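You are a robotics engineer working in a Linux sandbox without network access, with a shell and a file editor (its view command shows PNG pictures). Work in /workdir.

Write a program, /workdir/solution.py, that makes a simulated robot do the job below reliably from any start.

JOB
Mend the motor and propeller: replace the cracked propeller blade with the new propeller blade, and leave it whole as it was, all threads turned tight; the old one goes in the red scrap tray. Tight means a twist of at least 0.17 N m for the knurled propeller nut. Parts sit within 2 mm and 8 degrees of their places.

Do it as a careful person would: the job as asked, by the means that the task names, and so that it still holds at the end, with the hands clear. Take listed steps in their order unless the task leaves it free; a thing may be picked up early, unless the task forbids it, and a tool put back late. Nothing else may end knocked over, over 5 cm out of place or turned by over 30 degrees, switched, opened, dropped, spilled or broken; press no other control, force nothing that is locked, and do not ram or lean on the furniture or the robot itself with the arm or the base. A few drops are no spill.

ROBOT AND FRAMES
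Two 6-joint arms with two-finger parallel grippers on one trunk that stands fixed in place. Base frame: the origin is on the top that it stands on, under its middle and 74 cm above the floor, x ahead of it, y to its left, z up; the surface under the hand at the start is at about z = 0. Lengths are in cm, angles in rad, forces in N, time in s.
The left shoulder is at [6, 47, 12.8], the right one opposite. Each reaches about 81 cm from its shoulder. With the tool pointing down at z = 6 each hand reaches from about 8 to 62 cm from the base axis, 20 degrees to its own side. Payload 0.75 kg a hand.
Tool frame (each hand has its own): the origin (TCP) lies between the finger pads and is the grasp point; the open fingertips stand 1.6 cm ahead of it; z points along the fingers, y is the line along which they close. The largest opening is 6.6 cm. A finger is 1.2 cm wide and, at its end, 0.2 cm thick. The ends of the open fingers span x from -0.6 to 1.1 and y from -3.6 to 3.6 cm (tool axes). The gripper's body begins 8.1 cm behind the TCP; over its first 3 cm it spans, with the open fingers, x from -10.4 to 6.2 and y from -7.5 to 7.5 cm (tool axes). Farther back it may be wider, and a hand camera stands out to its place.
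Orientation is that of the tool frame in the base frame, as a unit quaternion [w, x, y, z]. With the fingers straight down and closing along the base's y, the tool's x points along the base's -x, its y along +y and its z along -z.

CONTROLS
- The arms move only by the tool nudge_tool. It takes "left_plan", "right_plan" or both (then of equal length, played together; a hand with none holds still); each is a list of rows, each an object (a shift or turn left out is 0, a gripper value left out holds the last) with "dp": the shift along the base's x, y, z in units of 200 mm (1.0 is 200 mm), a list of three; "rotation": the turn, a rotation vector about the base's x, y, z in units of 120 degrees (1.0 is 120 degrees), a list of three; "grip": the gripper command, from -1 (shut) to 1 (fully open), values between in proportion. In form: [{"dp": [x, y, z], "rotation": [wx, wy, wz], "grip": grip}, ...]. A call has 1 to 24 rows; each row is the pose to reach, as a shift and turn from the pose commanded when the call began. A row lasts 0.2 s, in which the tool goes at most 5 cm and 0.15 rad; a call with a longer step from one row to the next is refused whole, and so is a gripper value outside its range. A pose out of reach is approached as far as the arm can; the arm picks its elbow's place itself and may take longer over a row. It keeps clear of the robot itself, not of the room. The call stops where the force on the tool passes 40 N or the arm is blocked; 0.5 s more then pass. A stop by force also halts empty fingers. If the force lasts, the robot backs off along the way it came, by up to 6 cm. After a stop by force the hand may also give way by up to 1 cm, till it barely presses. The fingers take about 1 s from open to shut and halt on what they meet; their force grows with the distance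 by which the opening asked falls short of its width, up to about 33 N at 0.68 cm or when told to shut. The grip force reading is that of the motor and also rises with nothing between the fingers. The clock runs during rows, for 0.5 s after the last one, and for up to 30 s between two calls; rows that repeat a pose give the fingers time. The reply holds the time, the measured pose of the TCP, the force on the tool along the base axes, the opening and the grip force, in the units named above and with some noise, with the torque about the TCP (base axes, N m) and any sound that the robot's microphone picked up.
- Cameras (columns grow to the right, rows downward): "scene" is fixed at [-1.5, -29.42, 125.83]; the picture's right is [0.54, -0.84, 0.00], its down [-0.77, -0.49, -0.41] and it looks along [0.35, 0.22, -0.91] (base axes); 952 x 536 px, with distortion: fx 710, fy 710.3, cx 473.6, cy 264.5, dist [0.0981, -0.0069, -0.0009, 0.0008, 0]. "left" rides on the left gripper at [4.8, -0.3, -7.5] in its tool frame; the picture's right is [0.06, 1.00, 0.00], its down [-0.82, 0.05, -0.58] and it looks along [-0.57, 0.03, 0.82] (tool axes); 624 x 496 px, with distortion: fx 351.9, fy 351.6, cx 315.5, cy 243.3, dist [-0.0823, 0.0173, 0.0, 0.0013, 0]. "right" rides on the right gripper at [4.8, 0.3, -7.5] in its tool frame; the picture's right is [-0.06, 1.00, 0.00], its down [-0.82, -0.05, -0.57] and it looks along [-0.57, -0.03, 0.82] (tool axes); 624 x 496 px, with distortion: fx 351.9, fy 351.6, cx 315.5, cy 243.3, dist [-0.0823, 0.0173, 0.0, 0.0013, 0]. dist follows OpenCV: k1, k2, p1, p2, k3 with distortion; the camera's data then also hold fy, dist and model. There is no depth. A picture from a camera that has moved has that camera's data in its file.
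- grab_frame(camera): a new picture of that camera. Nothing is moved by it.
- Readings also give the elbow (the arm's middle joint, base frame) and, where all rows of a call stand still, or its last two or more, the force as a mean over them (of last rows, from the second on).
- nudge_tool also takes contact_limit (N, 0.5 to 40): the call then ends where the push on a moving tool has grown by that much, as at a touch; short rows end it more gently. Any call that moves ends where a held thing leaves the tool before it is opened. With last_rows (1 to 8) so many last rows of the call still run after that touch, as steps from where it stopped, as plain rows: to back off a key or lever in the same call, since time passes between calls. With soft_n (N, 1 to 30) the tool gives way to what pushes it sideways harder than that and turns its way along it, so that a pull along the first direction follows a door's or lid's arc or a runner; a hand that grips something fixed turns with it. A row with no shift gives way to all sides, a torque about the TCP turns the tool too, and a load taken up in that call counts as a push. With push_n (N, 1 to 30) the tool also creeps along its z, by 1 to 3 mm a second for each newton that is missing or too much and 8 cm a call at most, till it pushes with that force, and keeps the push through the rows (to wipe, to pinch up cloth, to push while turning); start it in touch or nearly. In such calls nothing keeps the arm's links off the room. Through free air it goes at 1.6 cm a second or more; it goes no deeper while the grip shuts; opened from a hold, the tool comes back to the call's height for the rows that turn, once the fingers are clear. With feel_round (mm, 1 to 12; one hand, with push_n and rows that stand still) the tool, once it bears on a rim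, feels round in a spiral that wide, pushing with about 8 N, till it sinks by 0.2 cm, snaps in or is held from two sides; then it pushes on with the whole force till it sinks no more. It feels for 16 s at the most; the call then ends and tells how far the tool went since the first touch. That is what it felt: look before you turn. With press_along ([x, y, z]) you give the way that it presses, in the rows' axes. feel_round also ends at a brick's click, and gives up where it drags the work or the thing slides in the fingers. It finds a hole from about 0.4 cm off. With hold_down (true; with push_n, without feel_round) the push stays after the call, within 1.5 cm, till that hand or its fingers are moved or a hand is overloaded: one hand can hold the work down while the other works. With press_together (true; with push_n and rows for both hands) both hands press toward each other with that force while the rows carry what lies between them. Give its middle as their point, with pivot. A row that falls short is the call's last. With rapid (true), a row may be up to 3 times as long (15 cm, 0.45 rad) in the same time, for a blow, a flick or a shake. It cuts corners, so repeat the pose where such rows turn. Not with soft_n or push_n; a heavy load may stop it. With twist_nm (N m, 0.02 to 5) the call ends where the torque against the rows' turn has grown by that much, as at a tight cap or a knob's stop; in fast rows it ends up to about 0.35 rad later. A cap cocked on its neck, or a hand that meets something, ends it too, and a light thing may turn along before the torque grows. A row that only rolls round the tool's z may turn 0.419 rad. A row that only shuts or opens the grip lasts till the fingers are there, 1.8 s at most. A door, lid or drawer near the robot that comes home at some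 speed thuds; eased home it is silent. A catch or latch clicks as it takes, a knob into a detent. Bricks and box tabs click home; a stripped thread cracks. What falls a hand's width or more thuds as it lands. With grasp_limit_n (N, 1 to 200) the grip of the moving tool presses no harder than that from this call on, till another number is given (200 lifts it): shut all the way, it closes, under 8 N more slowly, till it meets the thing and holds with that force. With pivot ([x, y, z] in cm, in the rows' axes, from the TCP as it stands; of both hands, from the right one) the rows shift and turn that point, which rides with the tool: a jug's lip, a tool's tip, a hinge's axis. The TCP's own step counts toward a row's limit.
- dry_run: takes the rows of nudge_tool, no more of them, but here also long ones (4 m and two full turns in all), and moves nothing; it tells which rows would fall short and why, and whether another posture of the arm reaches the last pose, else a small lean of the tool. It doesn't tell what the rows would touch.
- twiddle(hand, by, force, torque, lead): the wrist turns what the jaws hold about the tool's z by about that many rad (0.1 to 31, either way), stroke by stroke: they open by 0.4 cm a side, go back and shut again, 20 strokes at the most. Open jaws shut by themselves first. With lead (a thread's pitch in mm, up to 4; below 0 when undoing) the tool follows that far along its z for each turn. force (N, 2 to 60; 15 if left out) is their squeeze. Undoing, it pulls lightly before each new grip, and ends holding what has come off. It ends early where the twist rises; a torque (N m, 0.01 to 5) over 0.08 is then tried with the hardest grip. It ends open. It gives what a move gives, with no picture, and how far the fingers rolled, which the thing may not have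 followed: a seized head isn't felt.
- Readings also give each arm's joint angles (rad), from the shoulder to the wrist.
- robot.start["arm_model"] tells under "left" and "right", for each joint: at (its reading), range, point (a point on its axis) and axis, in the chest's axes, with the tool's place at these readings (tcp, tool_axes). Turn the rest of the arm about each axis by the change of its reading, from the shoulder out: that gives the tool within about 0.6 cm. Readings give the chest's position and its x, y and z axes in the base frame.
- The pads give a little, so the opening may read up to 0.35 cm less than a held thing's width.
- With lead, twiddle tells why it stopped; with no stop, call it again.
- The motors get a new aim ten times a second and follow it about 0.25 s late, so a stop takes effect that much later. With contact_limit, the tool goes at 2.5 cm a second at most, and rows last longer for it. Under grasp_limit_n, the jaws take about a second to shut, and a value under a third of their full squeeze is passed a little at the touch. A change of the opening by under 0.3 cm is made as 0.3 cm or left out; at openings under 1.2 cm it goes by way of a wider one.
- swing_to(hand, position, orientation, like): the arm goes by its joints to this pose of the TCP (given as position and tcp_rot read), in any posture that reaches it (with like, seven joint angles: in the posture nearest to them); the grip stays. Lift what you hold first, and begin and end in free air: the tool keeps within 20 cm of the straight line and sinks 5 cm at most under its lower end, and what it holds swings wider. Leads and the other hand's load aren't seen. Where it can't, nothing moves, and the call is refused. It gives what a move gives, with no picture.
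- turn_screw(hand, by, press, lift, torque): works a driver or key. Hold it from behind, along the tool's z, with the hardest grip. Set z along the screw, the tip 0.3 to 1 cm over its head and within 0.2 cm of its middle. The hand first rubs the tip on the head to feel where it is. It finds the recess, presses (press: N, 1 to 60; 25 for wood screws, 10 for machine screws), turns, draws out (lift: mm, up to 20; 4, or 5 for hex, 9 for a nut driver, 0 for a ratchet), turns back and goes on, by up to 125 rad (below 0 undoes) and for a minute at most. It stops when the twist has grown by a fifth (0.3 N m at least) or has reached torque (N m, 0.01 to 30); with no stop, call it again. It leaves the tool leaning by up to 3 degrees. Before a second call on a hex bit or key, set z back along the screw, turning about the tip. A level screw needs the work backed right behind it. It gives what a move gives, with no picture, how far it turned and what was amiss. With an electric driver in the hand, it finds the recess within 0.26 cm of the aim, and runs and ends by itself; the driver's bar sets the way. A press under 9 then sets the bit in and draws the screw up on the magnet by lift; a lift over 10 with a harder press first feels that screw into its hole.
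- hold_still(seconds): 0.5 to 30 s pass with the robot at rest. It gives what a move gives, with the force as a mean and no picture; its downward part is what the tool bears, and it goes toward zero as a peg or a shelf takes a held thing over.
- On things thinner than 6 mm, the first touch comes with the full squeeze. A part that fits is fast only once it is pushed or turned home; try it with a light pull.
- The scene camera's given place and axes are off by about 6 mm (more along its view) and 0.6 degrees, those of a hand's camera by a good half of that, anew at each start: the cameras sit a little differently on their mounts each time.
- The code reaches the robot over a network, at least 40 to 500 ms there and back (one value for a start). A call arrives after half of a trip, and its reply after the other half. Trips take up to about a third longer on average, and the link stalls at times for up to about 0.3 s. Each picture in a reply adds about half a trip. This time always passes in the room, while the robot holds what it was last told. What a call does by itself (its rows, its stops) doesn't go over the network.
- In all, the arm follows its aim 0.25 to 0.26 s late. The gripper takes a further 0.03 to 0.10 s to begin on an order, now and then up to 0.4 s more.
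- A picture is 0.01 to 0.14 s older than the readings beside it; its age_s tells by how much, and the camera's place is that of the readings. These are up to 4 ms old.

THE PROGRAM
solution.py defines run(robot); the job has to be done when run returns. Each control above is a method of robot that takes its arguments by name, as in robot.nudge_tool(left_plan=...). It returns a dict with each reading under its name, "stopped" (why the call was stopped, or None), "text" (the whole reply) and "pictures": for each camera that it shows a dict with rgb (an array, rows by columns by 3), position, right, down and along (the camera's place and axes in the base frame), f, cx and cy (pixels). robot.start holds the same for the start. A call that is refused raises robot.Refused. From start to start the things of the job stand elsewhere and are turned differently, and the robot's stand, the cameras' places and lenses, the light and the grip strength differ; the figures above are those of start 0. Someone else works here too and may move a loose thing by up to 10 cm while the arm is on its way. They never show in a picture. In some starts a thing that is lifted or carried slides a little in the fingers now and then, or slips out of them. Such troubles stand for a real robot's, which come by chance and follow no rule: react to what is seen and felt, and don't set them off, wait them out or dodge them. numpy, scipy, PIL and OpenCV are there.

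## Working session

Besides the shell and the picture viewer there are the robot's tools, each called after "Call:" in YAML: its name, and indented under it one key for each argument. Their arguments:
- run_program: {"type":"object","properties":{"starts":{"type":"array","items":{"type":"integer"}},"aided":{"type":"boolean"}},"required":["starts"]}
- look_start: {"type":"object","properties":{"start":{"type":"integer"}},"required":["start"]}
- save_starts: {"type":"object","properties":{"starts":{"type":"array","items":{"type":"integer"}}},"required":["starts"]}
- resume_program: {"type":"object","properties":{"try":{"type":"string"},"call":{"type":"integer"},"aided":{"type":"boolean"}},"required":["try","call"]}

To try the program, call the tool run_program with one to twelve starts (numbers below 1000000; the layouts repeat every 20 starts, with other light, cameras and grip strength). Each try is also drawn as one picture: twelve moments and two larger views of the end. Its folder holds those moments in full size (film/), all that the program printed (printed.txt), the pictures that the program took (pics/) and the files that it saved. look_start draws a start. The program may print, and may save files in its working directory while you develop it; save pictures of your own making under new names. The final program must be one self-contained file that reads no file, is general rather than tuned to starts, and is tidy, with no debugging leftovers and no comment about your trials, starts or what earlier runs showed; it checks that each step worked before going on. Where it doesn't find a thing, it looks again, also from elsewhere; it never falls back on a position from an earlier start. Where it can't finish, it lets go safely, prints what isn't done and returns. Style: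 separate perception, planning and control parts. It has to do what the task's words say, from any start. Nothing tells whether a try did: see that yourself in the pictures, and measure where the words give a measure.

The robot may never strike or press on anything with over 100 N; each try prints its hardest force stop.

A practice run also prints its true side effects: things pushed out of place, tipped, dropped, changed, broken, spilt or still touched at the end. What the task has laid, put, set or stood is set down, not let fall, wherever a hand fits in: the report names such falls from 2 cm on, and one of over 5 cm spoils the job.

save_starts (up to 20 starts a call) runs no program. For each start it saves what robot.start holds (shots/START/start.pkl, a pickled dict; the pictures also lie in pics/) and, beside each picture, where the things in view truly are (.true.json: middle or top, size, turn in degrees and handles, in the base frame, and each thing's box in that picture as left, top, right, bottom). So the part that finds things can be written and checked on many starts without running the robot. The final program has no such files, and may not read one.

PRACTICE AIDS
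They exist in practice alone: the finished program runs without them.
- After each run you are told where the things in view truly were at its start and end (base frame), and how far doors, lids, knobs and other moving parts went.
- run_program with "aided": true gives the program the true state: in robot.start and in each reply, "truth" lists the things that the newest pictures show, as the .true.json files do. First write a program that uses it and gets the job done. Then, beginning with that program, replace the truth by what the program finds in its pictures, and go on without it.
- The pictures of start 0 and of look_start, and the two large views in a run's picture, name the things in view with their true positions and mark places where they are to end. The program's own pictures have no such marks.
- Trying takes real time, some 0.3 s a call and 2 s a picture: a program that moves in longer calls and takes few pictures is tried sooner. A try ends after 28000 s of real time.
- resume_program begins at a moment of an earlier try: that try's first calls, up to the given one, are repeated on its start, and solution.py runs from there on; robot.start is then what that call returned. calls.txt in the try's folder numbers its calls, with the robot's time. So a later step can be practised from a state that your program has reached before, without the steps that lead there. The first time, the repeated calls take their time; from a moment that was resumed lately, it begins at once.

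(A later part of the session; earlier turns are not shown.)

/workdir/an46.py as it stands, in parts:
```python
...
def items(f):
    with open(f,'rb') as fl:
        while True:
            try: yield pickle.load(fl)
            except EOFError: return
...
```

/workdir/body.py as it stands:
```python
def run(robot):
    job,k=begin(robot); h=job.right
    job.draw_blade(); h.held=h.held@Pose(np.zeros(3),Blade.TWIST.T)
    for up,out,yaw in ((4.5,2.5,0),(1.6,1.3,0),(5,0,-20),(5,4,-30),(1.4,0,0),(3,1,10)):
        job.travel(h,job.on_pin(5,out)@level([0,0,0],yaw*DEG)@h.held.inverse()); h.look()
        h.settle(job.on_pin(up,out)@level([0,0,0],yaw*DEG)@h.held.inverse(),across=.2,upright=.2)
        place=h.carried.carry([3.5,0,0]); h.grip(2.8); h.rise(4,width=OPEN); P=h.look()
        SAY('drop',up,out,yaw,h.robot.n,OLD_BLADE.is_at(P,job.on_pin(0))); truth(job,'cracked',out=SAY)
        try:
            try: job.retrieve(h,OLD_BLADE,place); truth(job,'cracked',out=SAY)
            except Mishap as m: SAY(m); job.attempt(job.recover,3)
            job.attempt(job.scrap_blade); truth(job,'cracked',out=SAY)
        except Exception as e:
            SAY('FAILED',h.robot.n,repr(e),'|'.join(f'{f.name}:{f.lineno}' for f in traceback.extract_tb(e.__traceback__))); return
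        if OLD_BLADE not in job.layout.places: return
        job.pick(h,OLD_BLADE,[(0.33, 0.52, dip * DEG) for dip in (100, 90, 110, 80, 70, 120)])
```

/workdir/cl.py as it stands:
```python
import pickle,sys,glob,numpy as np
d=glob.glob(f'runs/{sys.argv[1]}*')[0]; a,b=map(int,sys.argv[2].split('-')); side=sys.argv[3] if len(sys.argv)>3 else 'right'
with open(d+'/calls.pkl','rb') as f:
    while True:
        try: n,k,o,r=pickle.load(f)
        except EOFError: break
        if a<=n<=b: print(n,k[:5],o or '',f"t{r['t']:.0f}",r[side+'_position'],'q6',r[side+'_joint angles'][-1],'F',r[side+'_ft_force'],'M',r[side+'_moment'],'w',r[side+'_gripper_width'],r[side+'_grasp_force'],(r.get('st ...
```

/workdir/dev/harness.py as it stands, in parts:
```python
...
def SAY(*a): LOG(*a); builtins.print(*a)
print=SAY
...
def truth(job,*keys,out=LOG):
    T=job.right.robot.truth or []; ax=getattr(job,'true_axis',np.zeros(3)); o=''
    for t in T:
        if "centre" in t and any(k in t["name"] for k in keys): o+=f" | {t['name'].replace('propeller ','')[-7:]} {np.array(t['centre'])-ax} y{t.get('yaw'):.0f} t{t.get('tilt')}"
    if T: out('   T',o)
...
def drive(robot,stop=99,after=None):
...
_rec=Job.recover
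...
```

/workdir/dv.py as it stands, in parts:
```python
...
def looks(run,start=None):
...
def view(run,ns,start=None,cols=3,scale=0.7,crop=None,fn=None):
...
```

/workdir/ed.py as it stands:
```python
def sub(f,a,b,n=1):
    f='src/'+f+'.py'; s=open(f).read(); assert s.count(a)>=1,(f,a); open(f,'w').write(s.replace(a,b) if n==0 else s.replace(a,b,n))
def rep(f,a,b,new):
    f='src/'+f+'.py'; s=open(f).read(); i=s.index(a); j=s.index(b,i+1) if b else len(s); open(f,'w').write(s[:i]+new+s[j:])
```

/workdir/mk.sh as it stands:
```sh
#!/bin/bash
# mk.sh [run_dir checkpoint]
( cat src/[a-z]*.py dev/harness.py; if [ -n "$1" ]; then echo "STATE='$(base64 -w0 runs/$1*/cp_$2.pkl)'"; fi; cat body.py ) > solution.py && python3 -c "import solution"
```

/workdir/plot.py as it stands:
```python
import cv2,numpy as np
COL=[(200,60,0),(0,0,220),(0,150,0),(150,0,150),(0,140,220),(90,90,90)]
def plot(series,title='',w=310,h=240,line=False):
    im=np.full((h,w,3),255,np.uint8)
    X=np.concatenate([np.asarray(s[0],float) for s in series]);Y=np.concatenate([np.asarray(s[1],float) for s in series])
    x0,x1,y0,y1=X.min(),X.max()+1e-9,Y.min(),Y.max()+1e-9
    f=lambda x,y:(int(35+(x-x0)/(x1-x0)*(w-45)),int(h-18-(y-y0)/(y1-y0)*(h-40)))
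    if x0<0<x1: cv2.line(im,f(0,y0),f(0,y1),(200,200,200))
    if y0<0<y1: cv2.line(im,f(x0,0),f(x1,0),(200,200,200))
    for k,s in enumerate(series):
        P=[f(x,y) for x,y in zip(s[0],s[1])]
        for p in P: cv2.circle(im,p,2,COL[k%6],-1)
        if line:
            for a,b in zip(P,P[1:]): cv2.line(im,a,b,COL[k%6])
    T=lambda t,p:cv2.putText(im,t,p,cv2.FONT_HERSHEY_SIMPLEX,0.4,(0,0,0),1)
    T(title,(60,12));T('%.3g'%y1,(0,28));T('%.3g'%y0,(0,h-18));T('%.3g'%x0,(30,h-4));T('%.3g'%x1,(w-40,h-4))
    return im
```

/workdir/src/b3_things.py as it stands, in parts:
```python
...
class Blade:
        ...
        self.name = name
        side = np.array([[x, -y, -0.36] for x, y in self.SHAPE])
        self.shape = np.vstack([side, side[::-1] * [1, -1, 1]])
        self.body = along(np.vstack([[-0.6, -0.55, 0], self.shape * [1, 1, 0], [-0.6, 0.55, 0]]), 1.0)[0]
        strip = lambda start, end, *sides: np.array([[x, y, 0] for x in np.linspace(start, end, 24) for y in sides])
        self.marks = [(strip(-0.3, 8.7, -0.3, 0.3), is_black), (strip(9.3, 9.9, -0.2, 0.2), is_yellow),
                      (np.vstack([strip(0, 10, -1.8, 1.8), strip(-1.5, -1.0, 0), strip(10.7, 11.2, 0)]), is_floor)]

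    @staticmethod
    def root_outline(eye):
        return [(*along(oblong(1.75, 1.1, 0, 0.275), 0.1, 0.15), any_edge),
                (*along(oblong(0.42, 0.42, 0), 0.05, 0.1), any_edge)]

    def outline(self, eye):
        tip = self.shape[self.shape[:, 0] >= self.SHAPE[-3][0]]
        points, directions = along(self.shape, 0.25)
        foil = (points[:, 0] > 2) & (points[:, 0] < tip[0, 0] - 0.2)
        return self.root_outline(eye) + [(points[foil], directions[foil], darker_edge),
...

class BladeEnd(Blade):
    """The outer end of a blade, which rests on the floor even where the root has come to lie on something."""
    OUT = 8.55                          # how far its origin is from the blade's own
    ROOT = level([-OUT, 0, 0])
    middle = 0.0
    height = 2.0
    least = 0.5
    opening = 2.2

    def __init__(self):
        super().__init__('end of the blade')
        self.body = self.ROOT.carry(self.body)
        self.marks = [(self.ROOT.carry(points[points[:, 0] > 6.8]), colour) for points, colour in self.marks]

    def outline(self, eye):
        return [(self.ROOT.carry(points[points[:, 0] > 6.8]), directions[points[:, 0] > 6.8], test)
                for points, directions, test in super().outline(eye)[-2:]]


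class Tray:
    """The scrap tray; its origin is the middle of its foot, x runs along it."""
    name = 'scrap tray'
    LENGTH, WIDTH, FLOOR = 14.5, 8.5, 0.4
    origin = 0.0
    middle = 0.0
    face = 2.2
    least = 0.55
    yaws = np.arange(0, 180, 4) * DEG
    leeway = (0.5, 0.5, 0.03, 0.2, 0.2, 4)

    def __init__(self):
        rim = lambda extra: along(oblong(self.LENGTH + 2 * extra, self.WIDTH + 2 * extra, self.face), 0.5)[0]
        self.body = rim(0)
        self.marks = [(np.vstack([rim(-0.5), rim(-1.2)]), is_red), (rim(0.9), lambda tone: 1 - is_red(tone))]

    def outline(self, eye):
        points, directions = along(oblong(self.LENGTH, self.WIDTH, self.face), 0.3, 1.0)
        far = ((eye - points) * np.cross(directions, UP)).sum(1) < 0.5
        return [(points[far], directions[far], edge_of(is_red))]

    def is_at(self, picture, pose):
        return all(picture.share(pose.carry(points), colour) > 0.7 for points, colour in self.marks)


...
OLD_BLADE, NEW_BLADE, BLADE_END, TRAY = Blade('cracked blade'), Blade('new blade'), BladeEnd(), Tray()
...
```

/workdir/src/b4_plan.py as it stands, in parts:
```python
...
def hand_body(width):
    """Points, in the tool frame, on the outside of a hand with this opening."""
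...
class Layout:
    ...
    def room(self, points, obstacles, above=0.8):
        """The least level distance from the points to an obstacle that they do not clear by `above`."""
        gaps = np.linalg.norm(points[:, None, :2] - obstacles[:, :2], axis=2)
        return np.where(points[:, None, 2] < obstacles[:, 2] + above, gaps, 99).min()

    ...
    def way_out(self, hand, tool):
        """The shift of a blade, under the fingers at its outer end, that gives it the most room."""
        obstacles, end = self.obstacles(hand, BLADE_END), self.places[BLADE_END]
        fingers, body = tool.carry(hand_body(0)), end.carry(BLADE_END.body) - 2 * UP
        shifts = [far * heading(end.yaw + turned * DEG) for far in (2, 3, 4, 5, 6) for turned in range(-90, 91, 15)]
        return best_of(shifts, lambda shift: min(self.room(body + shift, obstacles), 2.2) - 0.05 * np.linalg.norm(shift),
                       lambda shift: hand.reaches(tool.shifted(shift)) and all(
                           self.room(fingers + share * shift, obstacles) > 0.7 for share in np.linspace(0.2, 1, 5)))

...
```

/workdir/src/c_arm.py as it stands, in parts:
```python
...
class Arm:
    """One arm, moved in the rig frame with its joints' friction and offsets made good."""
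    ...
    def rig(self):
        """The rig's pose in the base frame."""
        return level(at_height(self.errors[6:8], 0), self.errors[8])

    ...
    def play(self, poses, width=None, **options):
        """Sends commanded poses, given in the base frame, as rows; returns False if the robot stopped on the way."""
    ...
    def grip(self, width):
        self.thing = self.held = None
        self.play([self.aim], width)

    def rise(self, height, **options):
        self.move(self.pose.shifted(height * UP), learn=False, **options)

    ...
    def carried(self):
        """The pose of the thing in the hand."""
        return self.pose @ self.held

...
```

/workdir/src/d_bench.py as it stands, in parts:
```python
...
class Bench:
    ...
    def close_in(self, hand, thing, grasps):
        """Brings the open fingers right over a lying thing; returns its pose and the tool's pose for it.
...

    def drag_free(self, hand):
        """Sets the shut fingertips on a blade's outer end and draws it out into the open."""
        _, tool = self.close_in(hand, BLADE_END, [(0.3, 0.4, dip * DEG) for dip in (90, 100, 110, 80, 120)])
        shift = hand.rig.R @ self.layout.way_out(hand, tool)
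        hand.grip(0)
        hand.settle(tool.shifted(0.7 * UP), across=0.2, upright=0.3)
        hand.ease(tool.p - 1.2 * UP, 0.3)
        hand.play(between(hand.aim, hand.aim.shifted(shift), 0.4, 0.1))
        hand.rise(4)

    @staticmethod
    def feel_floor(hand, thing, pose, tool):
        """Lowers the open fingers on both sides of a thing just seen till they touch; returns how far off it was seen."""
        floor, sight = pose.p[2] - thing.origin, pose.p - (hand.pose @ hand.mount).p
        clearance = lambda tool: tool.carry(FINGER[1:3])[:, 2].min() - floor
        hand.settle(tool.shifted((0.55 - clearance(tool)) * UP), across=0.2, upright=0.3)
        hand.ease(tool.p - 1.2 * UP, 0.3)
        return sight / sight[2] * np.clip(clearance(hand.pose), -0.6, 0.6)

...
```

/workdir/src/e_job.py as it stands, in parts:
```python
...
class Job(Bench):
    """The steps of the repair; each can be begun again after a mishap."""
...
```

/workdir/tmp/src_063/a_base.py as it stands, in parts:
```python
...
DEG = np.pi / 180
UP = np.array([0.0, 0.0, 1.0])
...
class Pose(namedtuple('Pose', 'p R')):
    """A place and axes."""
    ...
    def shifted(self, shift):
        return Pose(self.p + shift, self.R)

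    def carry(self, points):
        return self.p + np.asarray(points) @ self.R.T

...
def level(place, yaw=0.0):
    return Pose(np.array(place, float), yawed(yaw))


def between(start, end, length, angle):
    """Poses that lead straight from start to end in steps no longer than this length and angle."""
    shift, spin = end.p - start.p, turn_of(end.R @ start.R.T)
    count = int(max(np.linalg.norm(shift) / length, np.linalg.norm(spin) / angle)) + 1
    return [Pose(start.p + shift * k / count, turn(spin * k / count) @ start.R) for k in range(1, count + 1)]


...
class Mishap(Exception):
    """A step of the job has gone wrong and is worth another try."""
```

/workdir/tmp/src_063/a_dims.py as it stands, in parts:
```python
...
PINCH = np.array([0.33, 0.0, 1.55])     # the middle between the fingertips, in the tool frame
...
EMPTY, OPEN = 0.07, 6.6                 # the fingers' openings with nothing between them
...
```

Call:
resume_program:
  try: "063_start122"
  call: 276
  aided: true

```text
start 122: the program ran to its end; ended at 571 s after 67 calls; force stops 0; side effects: motor bell is still touched; prop blade is still touched; prop blade is still touched; prop blade old was dropped, not set down; picture: runs/067_start122/film.png
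truly, at the start (base frame, cm): black cross mount middle [33.0, -1.5, 4.8], turned -90.0 degrees; red motor bell middle [33.0, -1.5, 8.8], turned -90.0 degrees; silver drive collar middle [33.0, -1.5, 8.2], turned -90.0 degrees; grey propeller hub middle [33.0, -1.5, 9.2], turned 180.0 degrees; propeller blade middle [41.5, 16.4, 1.5], turned -90.0 degrees; propeller blade middle [36.1, -6.8, 9.3], turned -60.0 degrees; propeller blade middle [36.1, 3.8, 9.3], turned 60.0 degrees; blue hub plate middle [33.0, -1.5, 10.1], turned -90.0 degrees; white spinner back plate middle [33.0, -1.5, 10.9], turned -90.0 degrees; orange spinner middle [33.0, -1.5, 13.3], turned -90.0 degrees; cracked propeller blade middle [26.9, -1.5, 9.3], turned -180.0 degrees; red scrap tray top [45.5, -20.5, 1.6], turned 90.0 degrees; motor stand middle [33.0, -1.5, 3.0], turned -90.0 degrees; motor building board middle [37.0, -1.5, 0.6], turned -90.0 degrees; red scrap tray middle [45.5, -20.5, 2.3], turned -90.0 degrees; motor leaflet middle [66.5, 1.6, 13.3], turned -89.0 degrees
truly, at the end (base frame, cm): black cross mount middle [33.0, -1.3, 4.8], turned -90.0 degrees; red motor bell middle [32.9, -1.2, 8.8], turned 30.0 degrees; silver drive collar middle [32.9, -1.2, 8.2], turned 31.0 degrees; grey propeller hub middle [32.9, -1.2, 9.2], turned -59.0 degrees; propeller blade middle [15.7, -19.6, 0.3], turned -89.0 degrees; propeller blade middle [35.7, 4.3, 9.1], turned 64.0 degrees; propeller blade middle [26.8, -1.2, 9.1], turned 179.0 degrees; blue hub plate middle [23.5, -13.9, 1.6], turned 30.0 degrees; white spinner back plate middle [31.9, -20.5, 1.7], turned 30.0 degrees; brass washer middle [31.2, -27.1, 1.5], turned 30.0 degrees; knurled propeller nut middle [25.6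, -19.8, 1.8], turned 101.0 degrees; orange spinner middle [23.8, -25.6, 3.7], turned 29.0 degrees; cracked propeller blade middle [40.4, -7.3, 1.5], turned -73.0 degrees; red scrap tray top [45.5, -20.4, 1.6], turned 90.0 degrees; motor stand middle [33.0, -1.4, 3.0], turned -90.0 degrees; motor building board middle [37.0, -1.4, 0.6], turned -90.0 degrees
  HEARD 301 thud
drop 4.5 2.5 0 303 False
   T  | d blade [ 6.  -6.6  2.7] y-61 t41
   T  | d blade [ 7.4 -5.8  1.5] y-73 t5
FAILED 343 NoRoom('there is no room for the hand') run:2044|attempt:1395|scrap_blade:1701|pick:1304|close_in:1289|grasp_for:809|best_of:734
```

```bash
cd /workdir && grep -A60 "^drop" runs/067_start122/log.txt | cut -c1-150; python3 - <<'E'
exec(open('/workdir/dv.py').read())
A=looks('067',122)
for n,m in A.items():
    for t in m['truth'] or []:
        if 'cracked' in t['name'] and n>300: print(n,np.array(t['centre'])-[33,-1.5,0],t['yaw'],t['tilt'],'pinch',Pose(*m['tool']).carry(PINCH))
E
```

```text
drop 4.5 2.5 0 303 False
   T  | d blade [ 6.  -6.6  2.7] y-61 t41
   305 see cracked blade 20 (array([ 4.55, -2.03,  2.07]), -70)
   307 see end of the blade 20 (array([ 7.56, -9.92,  2.07]), -65)
   310 see end of the blade 3 (array([ 7.69, -9.79,  2.07]), -60)
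   312 see end of the blade 1 (array([ 7.54, -9.93,  2.07]), -48)
   313 grip r 0.0
   319 ease False err [-0.16  0.09  1.66] push 3.54 pinch [  7.57 -10.07   2.13]
   323 see cracked blade 20 (array([ 5.86, -1.45,  2.06]), -73)
   325 see end of the blade 20 (array([ 8.35, -9.44,  2.07]), -97)
   327 see end of the blade 3 (array([ 8.65, -9.37,  2.07]), -86)
   329 see end of the blade 3 (array([ 8.39, -8.95,  2.07]), -92)
   331 see end of the blade 1 (array([ 8.44, -9.31,  2.07]), -73)
   332 grip r 0.0
   339 ease False err [-0.14 -0.05  1.04] push 5.23 pinch [ 8.37 -9.67  1.51]
   343 see cracked blade 20 (array([ 5.99, -1.37,  2.07]), -73)
   T  | d blade [ 7.4 -5.8  1.5] y-73 t5
FAILED 343 NoRoom('there is no room for the hand') run:2044|attempt:1395|scrap_blade:1701|pick:1304|close_in:1289|grasp_for:809|best_of:734
303 [ 6.  -6.6  2.7] -61.0 41 pinch [ 2.92 -4.21 17.33]
305 [ 6.  -6.6  2.7] -61.0 41 pinch [-1.92 -7.54 15.56]
307 [ 6.  -6.6  2.7] -61.0 41 pinch [-2.06 -7.5  15.83]
310 [ 6.  -6.6  2.7] -61.0 41 pinch [  7.8  -10.11   5.75]
312 [ 6.  -6.6  2.7] -61.0 41 pinch [ 7.97 -9.99  4.11]
323 [ 7.2 -5.9  1.5] -73.0 5 pinch [ 3.96 -7.37 16.29]
325 [ 7.2 -5.9  1.5] -73.0 5 pinch [ 3.88 -7.42 16.04]
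327 [ 7.2 -5.9  1.5] -73.0 5 pinch [  8.22 -10.04   5.14]
329 [ 7.2 -5.9  1.5] -73.0 5 pinch [ 8.62 -9.9   5.48]
331 [ 7.2 -5.9  1.5] -73.0 5 pinch [ 8.53 -9.2   3.93]
343 [ 7.4 -5.8  1.5] -73.0 5 pinch [ 4.   -7.39 16.43]
```

```bash
cd /workdir && python3 cl.py 067_start122 317-321 right; python3 cl.py 067_start122 336-341 right; python3 - <<'E'
from PIL import Image
import glob
fs=sorted(glob.glob('/workdir/runs/067_start122/pics/*right.png'))
exec(open('/workdir/dv.py').read())
view('067',[305,312,331],122,3,0.7)
E
```

```text
317 nudge  t525 [40.85, -11.92, 4.01] q6 1.777 F [-0.6, -1.5, 1.2] M [-0.2, 0.07, 0.0] w 0.0 24.7 
318 nudge  t526 [40.79, -11.9, 3.83] q6 1.777 F [-1.1, -2.3, 2.2] M [-0.06, 0.01, -0.01] w 0.0 24.7 
319 nudge  t528 [40.76, -11.9, 3.78] q6 1.778 F [-5.6, -6.6, 3.9] M [0.24, -0.04, 0.02] w 0.0 23.7 
320 nudge  t532 [45.97, -9.3, 3.23] q6 1.707 F [-8.8, -9.6, 0.1] M [0.12, -0.18, 0.02] w 0.0 24.1 
321 nudge  t533 [45.79, -9.39, 7.06] q6 1.686 F [3.2, 3.0, -2.3] M [-0.01, -0.07, -0.04] w 0.0 24.2 
336 nudge  t559 [41.54, -11.46, 3.56] q6 2.168 F [-5.8, -7.7, 0.6] M [0.11, -0.14, 0.0] w 0.0 24.4 
337 nudge  t560 [41.53, -11.45, 3.45] q6 2.168 F [-2.8, -3.5, 1.8] M [-0.15, 0.11, -0.03] w 0.0 24.1 
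338 nudge  t562 [41.55, -11.44, 3.31] q6 2.162 F [-4.2, -4.0, 2.8] M [-0.11, 0.21, -0.04] w 0.0 24.1 
339 nudge  t563 [41.58, -11.42, 3.29] q6 2.161 F [-6.5, -7.6, 5.4] M [0.15, 0.01, 0.02] w 0.0 23.8 
340 nudge  t566 [45.07, -9.94, 3.01] q6 2.107 F [-12.3, -10.0, 4.4] M [0.07, 0.03, 0.0] w 0.0 24.9 
341 nudge  t567 [45.04, -9.99, 6.75] q6 2.087 F [0.8, 0.4, -3.0] M [0.13, -0.08, 0.01] w 0.0 25.1 
```

View /workdir/tmp/m.png

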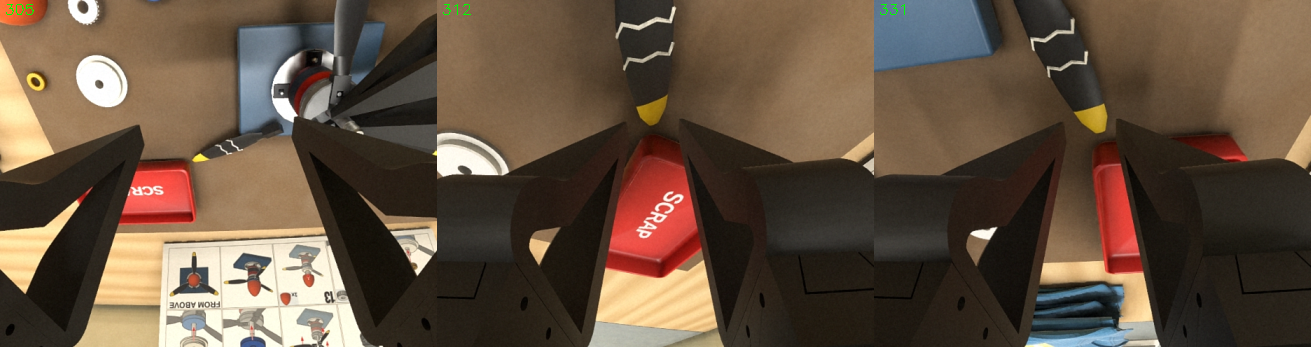

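```bash
cd /workdir && python3 - <<'E'
exec(open('ed.py').read())
rep('b3_things','class BladeEnd','class Tray','''class BladeEnd(Blade):
    """The outer half of a blade, which is near the floor even where the root has come to lie on something."""
    OUT = 6.3                           # how far its origin is from the blade's own
    ROOT = level([-OUT, 0, 0])
    middle = 1.0
    height = 2.5
    width = 1.8
    opening = 3.2

    def __init__(self):
        super().__init__('end of the blade')
        self.body = self.ROOT.carry(self.body)
        self.marks = [(self.ROOT.carry(points[points[:, 0] > 5]), colour) for points, colour in self.marks]

    def outline(self, eye):
        return [(self.ROOT.carry(points[points[:, 0] > 5]), directions[points[:, 0] > 5], test)
                for points, directions, test in super().outline(eye)[-2:]]


''')
rep('d_bench','    def drag_free(','    @staticmethod\n    def feel_floor','''    def drag_free(self, hand):
        """Pinches a blade's foil lightly, with the fingertips on the floor, and slides it out into the open."""
        pose, tool = self.close_in(hand, BLADE_END, [(0, 0.8, dip * DEG) for dip in (96, 106, 86, 116)])
        shift = hand.rig.R @ self.layout.way_out(hand, tool)
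        self.feel_floor(hand, BLADE_END, pose, tool)
        hand.grip(BLADE_END.width)
        hand.play(between(hand.aim, hand.aim.shifted(shift + 0.3 * UP), 0.4, 0.1))
        hand.grip(BLADE_END.opening)
        hand.rise(5)

''')
sub('b4_plan',"tool.carry(hand_body(0)), end.carry","tool.carry(hand_body(BLADE_END.width)), end.carry")
sub('b4_plan','"""The shift of a blade, under the fingers at its outer end, that gives it the most room."""','"""The shift of a blade, with the fingers at its outer half, that gives it the most room."""')
E
./mk.sh 063_start122 11
```

```text
(no output)
```

Call:
resume_program:
  try: "063_start122"
  call: 276
  aided: true

```text
start 122: the program ran to its end; ended at 856 s after 216 calls; force stops 0; side effects: motor bell is still touched; prop blade is still touched; prop blade is still touched; prop blade old was dropped, not set down; picture: runs/068_start122/film.png
truly, at the start (base frame, cm): black cross mount middle [33.0, -1.5, 4.8], turned -90.0 degrees; red motor bell middle [33.0, -1.5, 8.8], turned -90.0 degrees; silver drive collar middle [33.0, -1.5, 8.2], turned -90.0 degrees; grey propeller hub middle [33.0, -1.5, 9.2], turned 180.0 degrees; propeller blade middle [41.5, 16.4, 1.5], turned -90.0 degrees; propeller blade middle [36.1, -6.8, 9.3], turned -60.0 degrees; propeller blade middle [36.1, 3.8, 9.3], turned 60.0 degrees; blue hub plate middle [33.0, -1.5, 10.1], turned -90.0 degrees; white spinner back plate middle [33.0, -1.5, 10.9], turned -90.0 degrees; orange spinner middle [33.0, -1.5, 13.3], turned -90.0 degrees; cracked propeller blade middle [26.9, -1.5, 9.3], turned -180.0 degrees; red scrap tray top [45.5, -20.5, 1.6], turned 90.0 degrees; motor stand middle [33.0, -1.5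, 3.0], turned -90.0 degrees; motor building board middle [37.0, -1.5, 0.6], turned -90.0 degrees; red scrap tray middle [45.5, -20.5, 2.3], turned -90.0 degrees; motor leaflet middle [66.5, 1.6, 13.3], turned -89.0 degrees
truly, at the end (base frame, cm): black cross mount middle [33.0, -1.2, 4.8], turned -90.0 degrees; red motor bell middle [33.0, -1.1, 8.8], turned 32.0 degrees; silver drive collar middle [33.0, -1.1, 8.2], turned 33.0 degrees; grey propeller hub middle [33.0, -1.1, 9.2], turned -57.0 degrees; propeller blade middle [15.7, -19.6, 0.3], turned -89.0 degrees; propeller blade middle [35.6, 4.4, 9.3], turned 65.0 degrees; propeller blade middle [26.8, -1.3, 9.3], turned -179.0 degrees; blue hub plate middle [23.5, -13.8, 1.6], turned 30.0 degrees; white spinner back plate middle [31.9, -20.5, 1.7], turned 30.0 degrees; brass washer middle [31.2, -27.1, 1.5], turned 30.0 degrees; knurled propeller nut middle [25.6, -19.8, 1.8], turned 101.0 degrees; orange spinner middle [23.8, -25.5, 3.7], turned 29.0 degrees; cracked propeller blade middle [34.7, -6.3, 5.4], turned -83.0 degrees; red scrap tray top [45.5, -20.3, 1.6], turned 90.0 degrees; motor stand middle [33.0, -1.2, 3.0], turned -90.0 degrees; motor building board middle [37.0, -1.3, 0.6], turned -90.0 degrees
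drop 4.5 2.5 0 304 False
   T  | d blade [ 8.2 -5.8  1.5] y-62 t5
   T  | d blade [10.6 -4.5  1.5] y-72 t5
   T  | d blade [ 11.6 -19.1   1.9] y96 t5
drop 1.6 1.3 0 385 False
   T  | d blade [ 3.5 -6.5  3. ] y-66 t19
   T  | d blade [  1.7 -12.3   1.5] y-62 t5
   T  | d blade [ 11.7 -19.5   1.9] y96 t5
drop 5 0 -20 456 False
   T  | d blade [ 1.6 -4.7  5.6] y-83 t58
FAILED 492 NoRoom('there is no room for the hand') run:2042|retrieve:1424|drag_free:1320|close_in:1289|grasp_for:809|best_of:734
```

```bash
cd /workdir && grep -A40 "^drop 5 0" runs/068_start122/log.txt | cut -c1-150; python3 - <<'E'
exec(open('/workdir/dv.py').read())
A=looks('068',122); ns=[n for n in A if n>456]
view('068',ns[:6],122,3,0.6)
E
```

```text
drop 5 0 -20 456 False
   T  | d blade [ 1.6 -4.7  5.6] y-83 t58
     spot cracked blade 0.12 [-5.25 -1.5   2.07]
   458 see cracked blade 20 None
     spot cracked blade 0.13 [7.   0.25 2.07]
   460 see cracked blade 20 None
     spot cracked blade 0.22 [-6.25 -2.75  2.07]
   462 see cracked blade 20 None
   466 jump [ 0.48 -0.18 -0.39] [0.9  0.23]
     spot cracked blade 0.33 [ 9.5  -1.75  2.07]
   466 see cracked blade 20 None
     spot cracked blade 0.07 [7.25 0.25 2.07]
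   468 see cracked blade 20 None
     spot cracked blade 0.1 [6.75 0.25 2.47]
     spot cracked blade 0.11 [7.   0.25 2.07]
   470 see cracked blade 20 None
     spot cracked blade 0.0 None
   472 see cracked blade 20 None
     spot cracked blade 0.05 [-7.   -6.25  2.07]
   474 see cracked blade 20 None
     spot cracked blade 0.0 None
   476 see cracked blade 20 None
     spot cracked blade 0.0 None
   478 see cracked blade 20 None
     spot cracked blade 0.0 [-20.25 -40.25   2.07]
     spot cracked blade 0.01 [-20.25 -40.75   0.87]
   480 see cracked blade 20 None
     spot cracked blade 0.01 [ 11.75 -34.5    2.07]
     spot cracked blade 0.01 [ 13.25 -35.75   0.87]
   482 see cracked blade 20 None
     spot cracked blade 0.22 [  3.5  -46.     0.87]
   484 see cracked blade 20 None
     spot cracked blade 0.03 [ -9.   -42.     0.87]
   486 see cracked blade 20 None
   488 jump [-0.21 -0.14  0.49] [1.   0.48]
     spot end of the blade 0.38 [ 1.75 -4.75  2.07]
   488 see end of the blade 20 None
     spot end of the blade 0.36 [ 0.25 -5.25  2.07]
   490 see end of the blade 20 None
     spot end of the blade 0.57 [-0.25 -5.5   2.07]
   492 see end of the blade 20 (array([ 0.15, -5.6 ,  2.07]), -50)
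```

View /workdir/tmp/m.png

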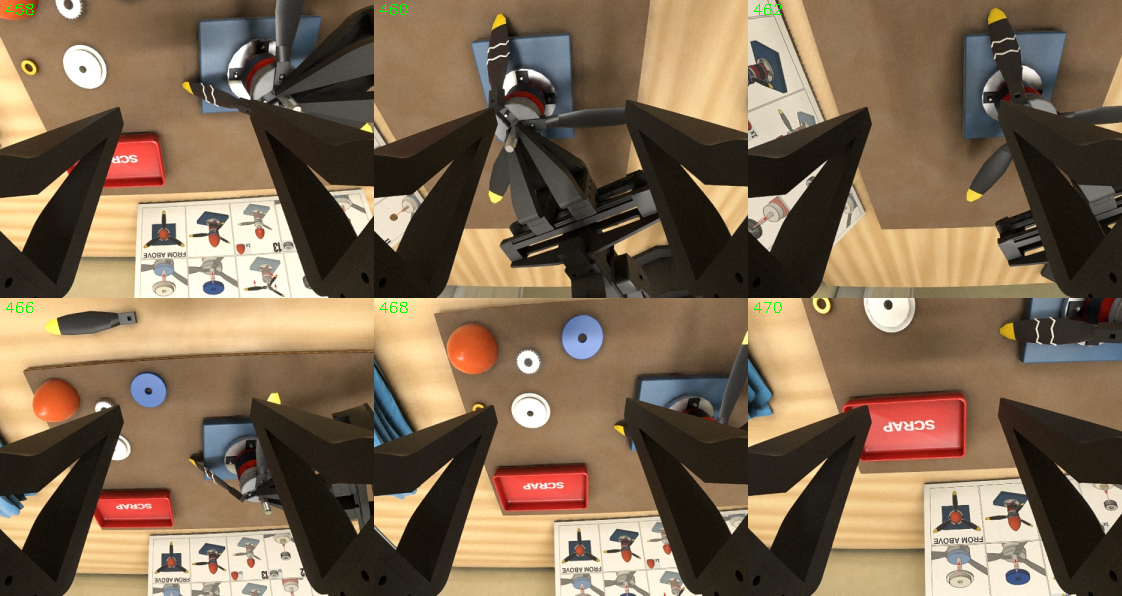

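```bash
cd /workdir && cat > body.py <<'E'
_play=Arm.play
_rng=np.random.default_rng(int(time.time()*1000)%100000)
_st={'thing':None,'left':None}
def _play2(h,poses,width=None,**o):
    if h.thing is not _st['thing']:
        _st['thing']=h.thing; _st['left']=int(_rng.integers(2,45)) if h.thing and _rng.random()<(0.3 if isinstance(h.thing,Blade) else 0.45) else None
    if h.thing and _st['left'] is not None:
        if len(poses)>_st['left'] and not o:
            k=_st['left']; _st['left']=None
            _play(h,poses[:k+1]); t=h.thing; w=h.width; c=h.carried.p
            h.thing=None; _play(h,[h.aim],min(w+1.2,OPEN)); _play(h,[h.aim],0); h.thing=t
            SAY('DROP',t.name,c,'#',h.robot.n,'w',h.width)
            if h.width<EMPTY: raise Mishap('a part has slipped out of the fingers')
            return _play(h,poses[k+1:],width,**o)
        _st['left']=max(_st['left']-len(poses),0)
    return _play(h,poses,width,**o)
Arm.play=_play2
def _rec3(job):
    names=[h.thing.name.split()[-1] if not isinstance(h.thing,Blade) else 'blade' for h in (job.left,job.right) if h.thing]
    try: _rec(job)
    finally: names and truth(job,*[{'spinner':'orange'}.get(n,n) for n in names],out=SAY)
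Job.recover=_rec3
def run(robot):
    drive(robot,99,lambda job,k: truth(job,'ller blade','propeller hub','bell','stator') if k in (2,9,11,13,16,21) else None)
E
cp body.py body_slips.py; ./mk.sh
```

```text
(no output)
```

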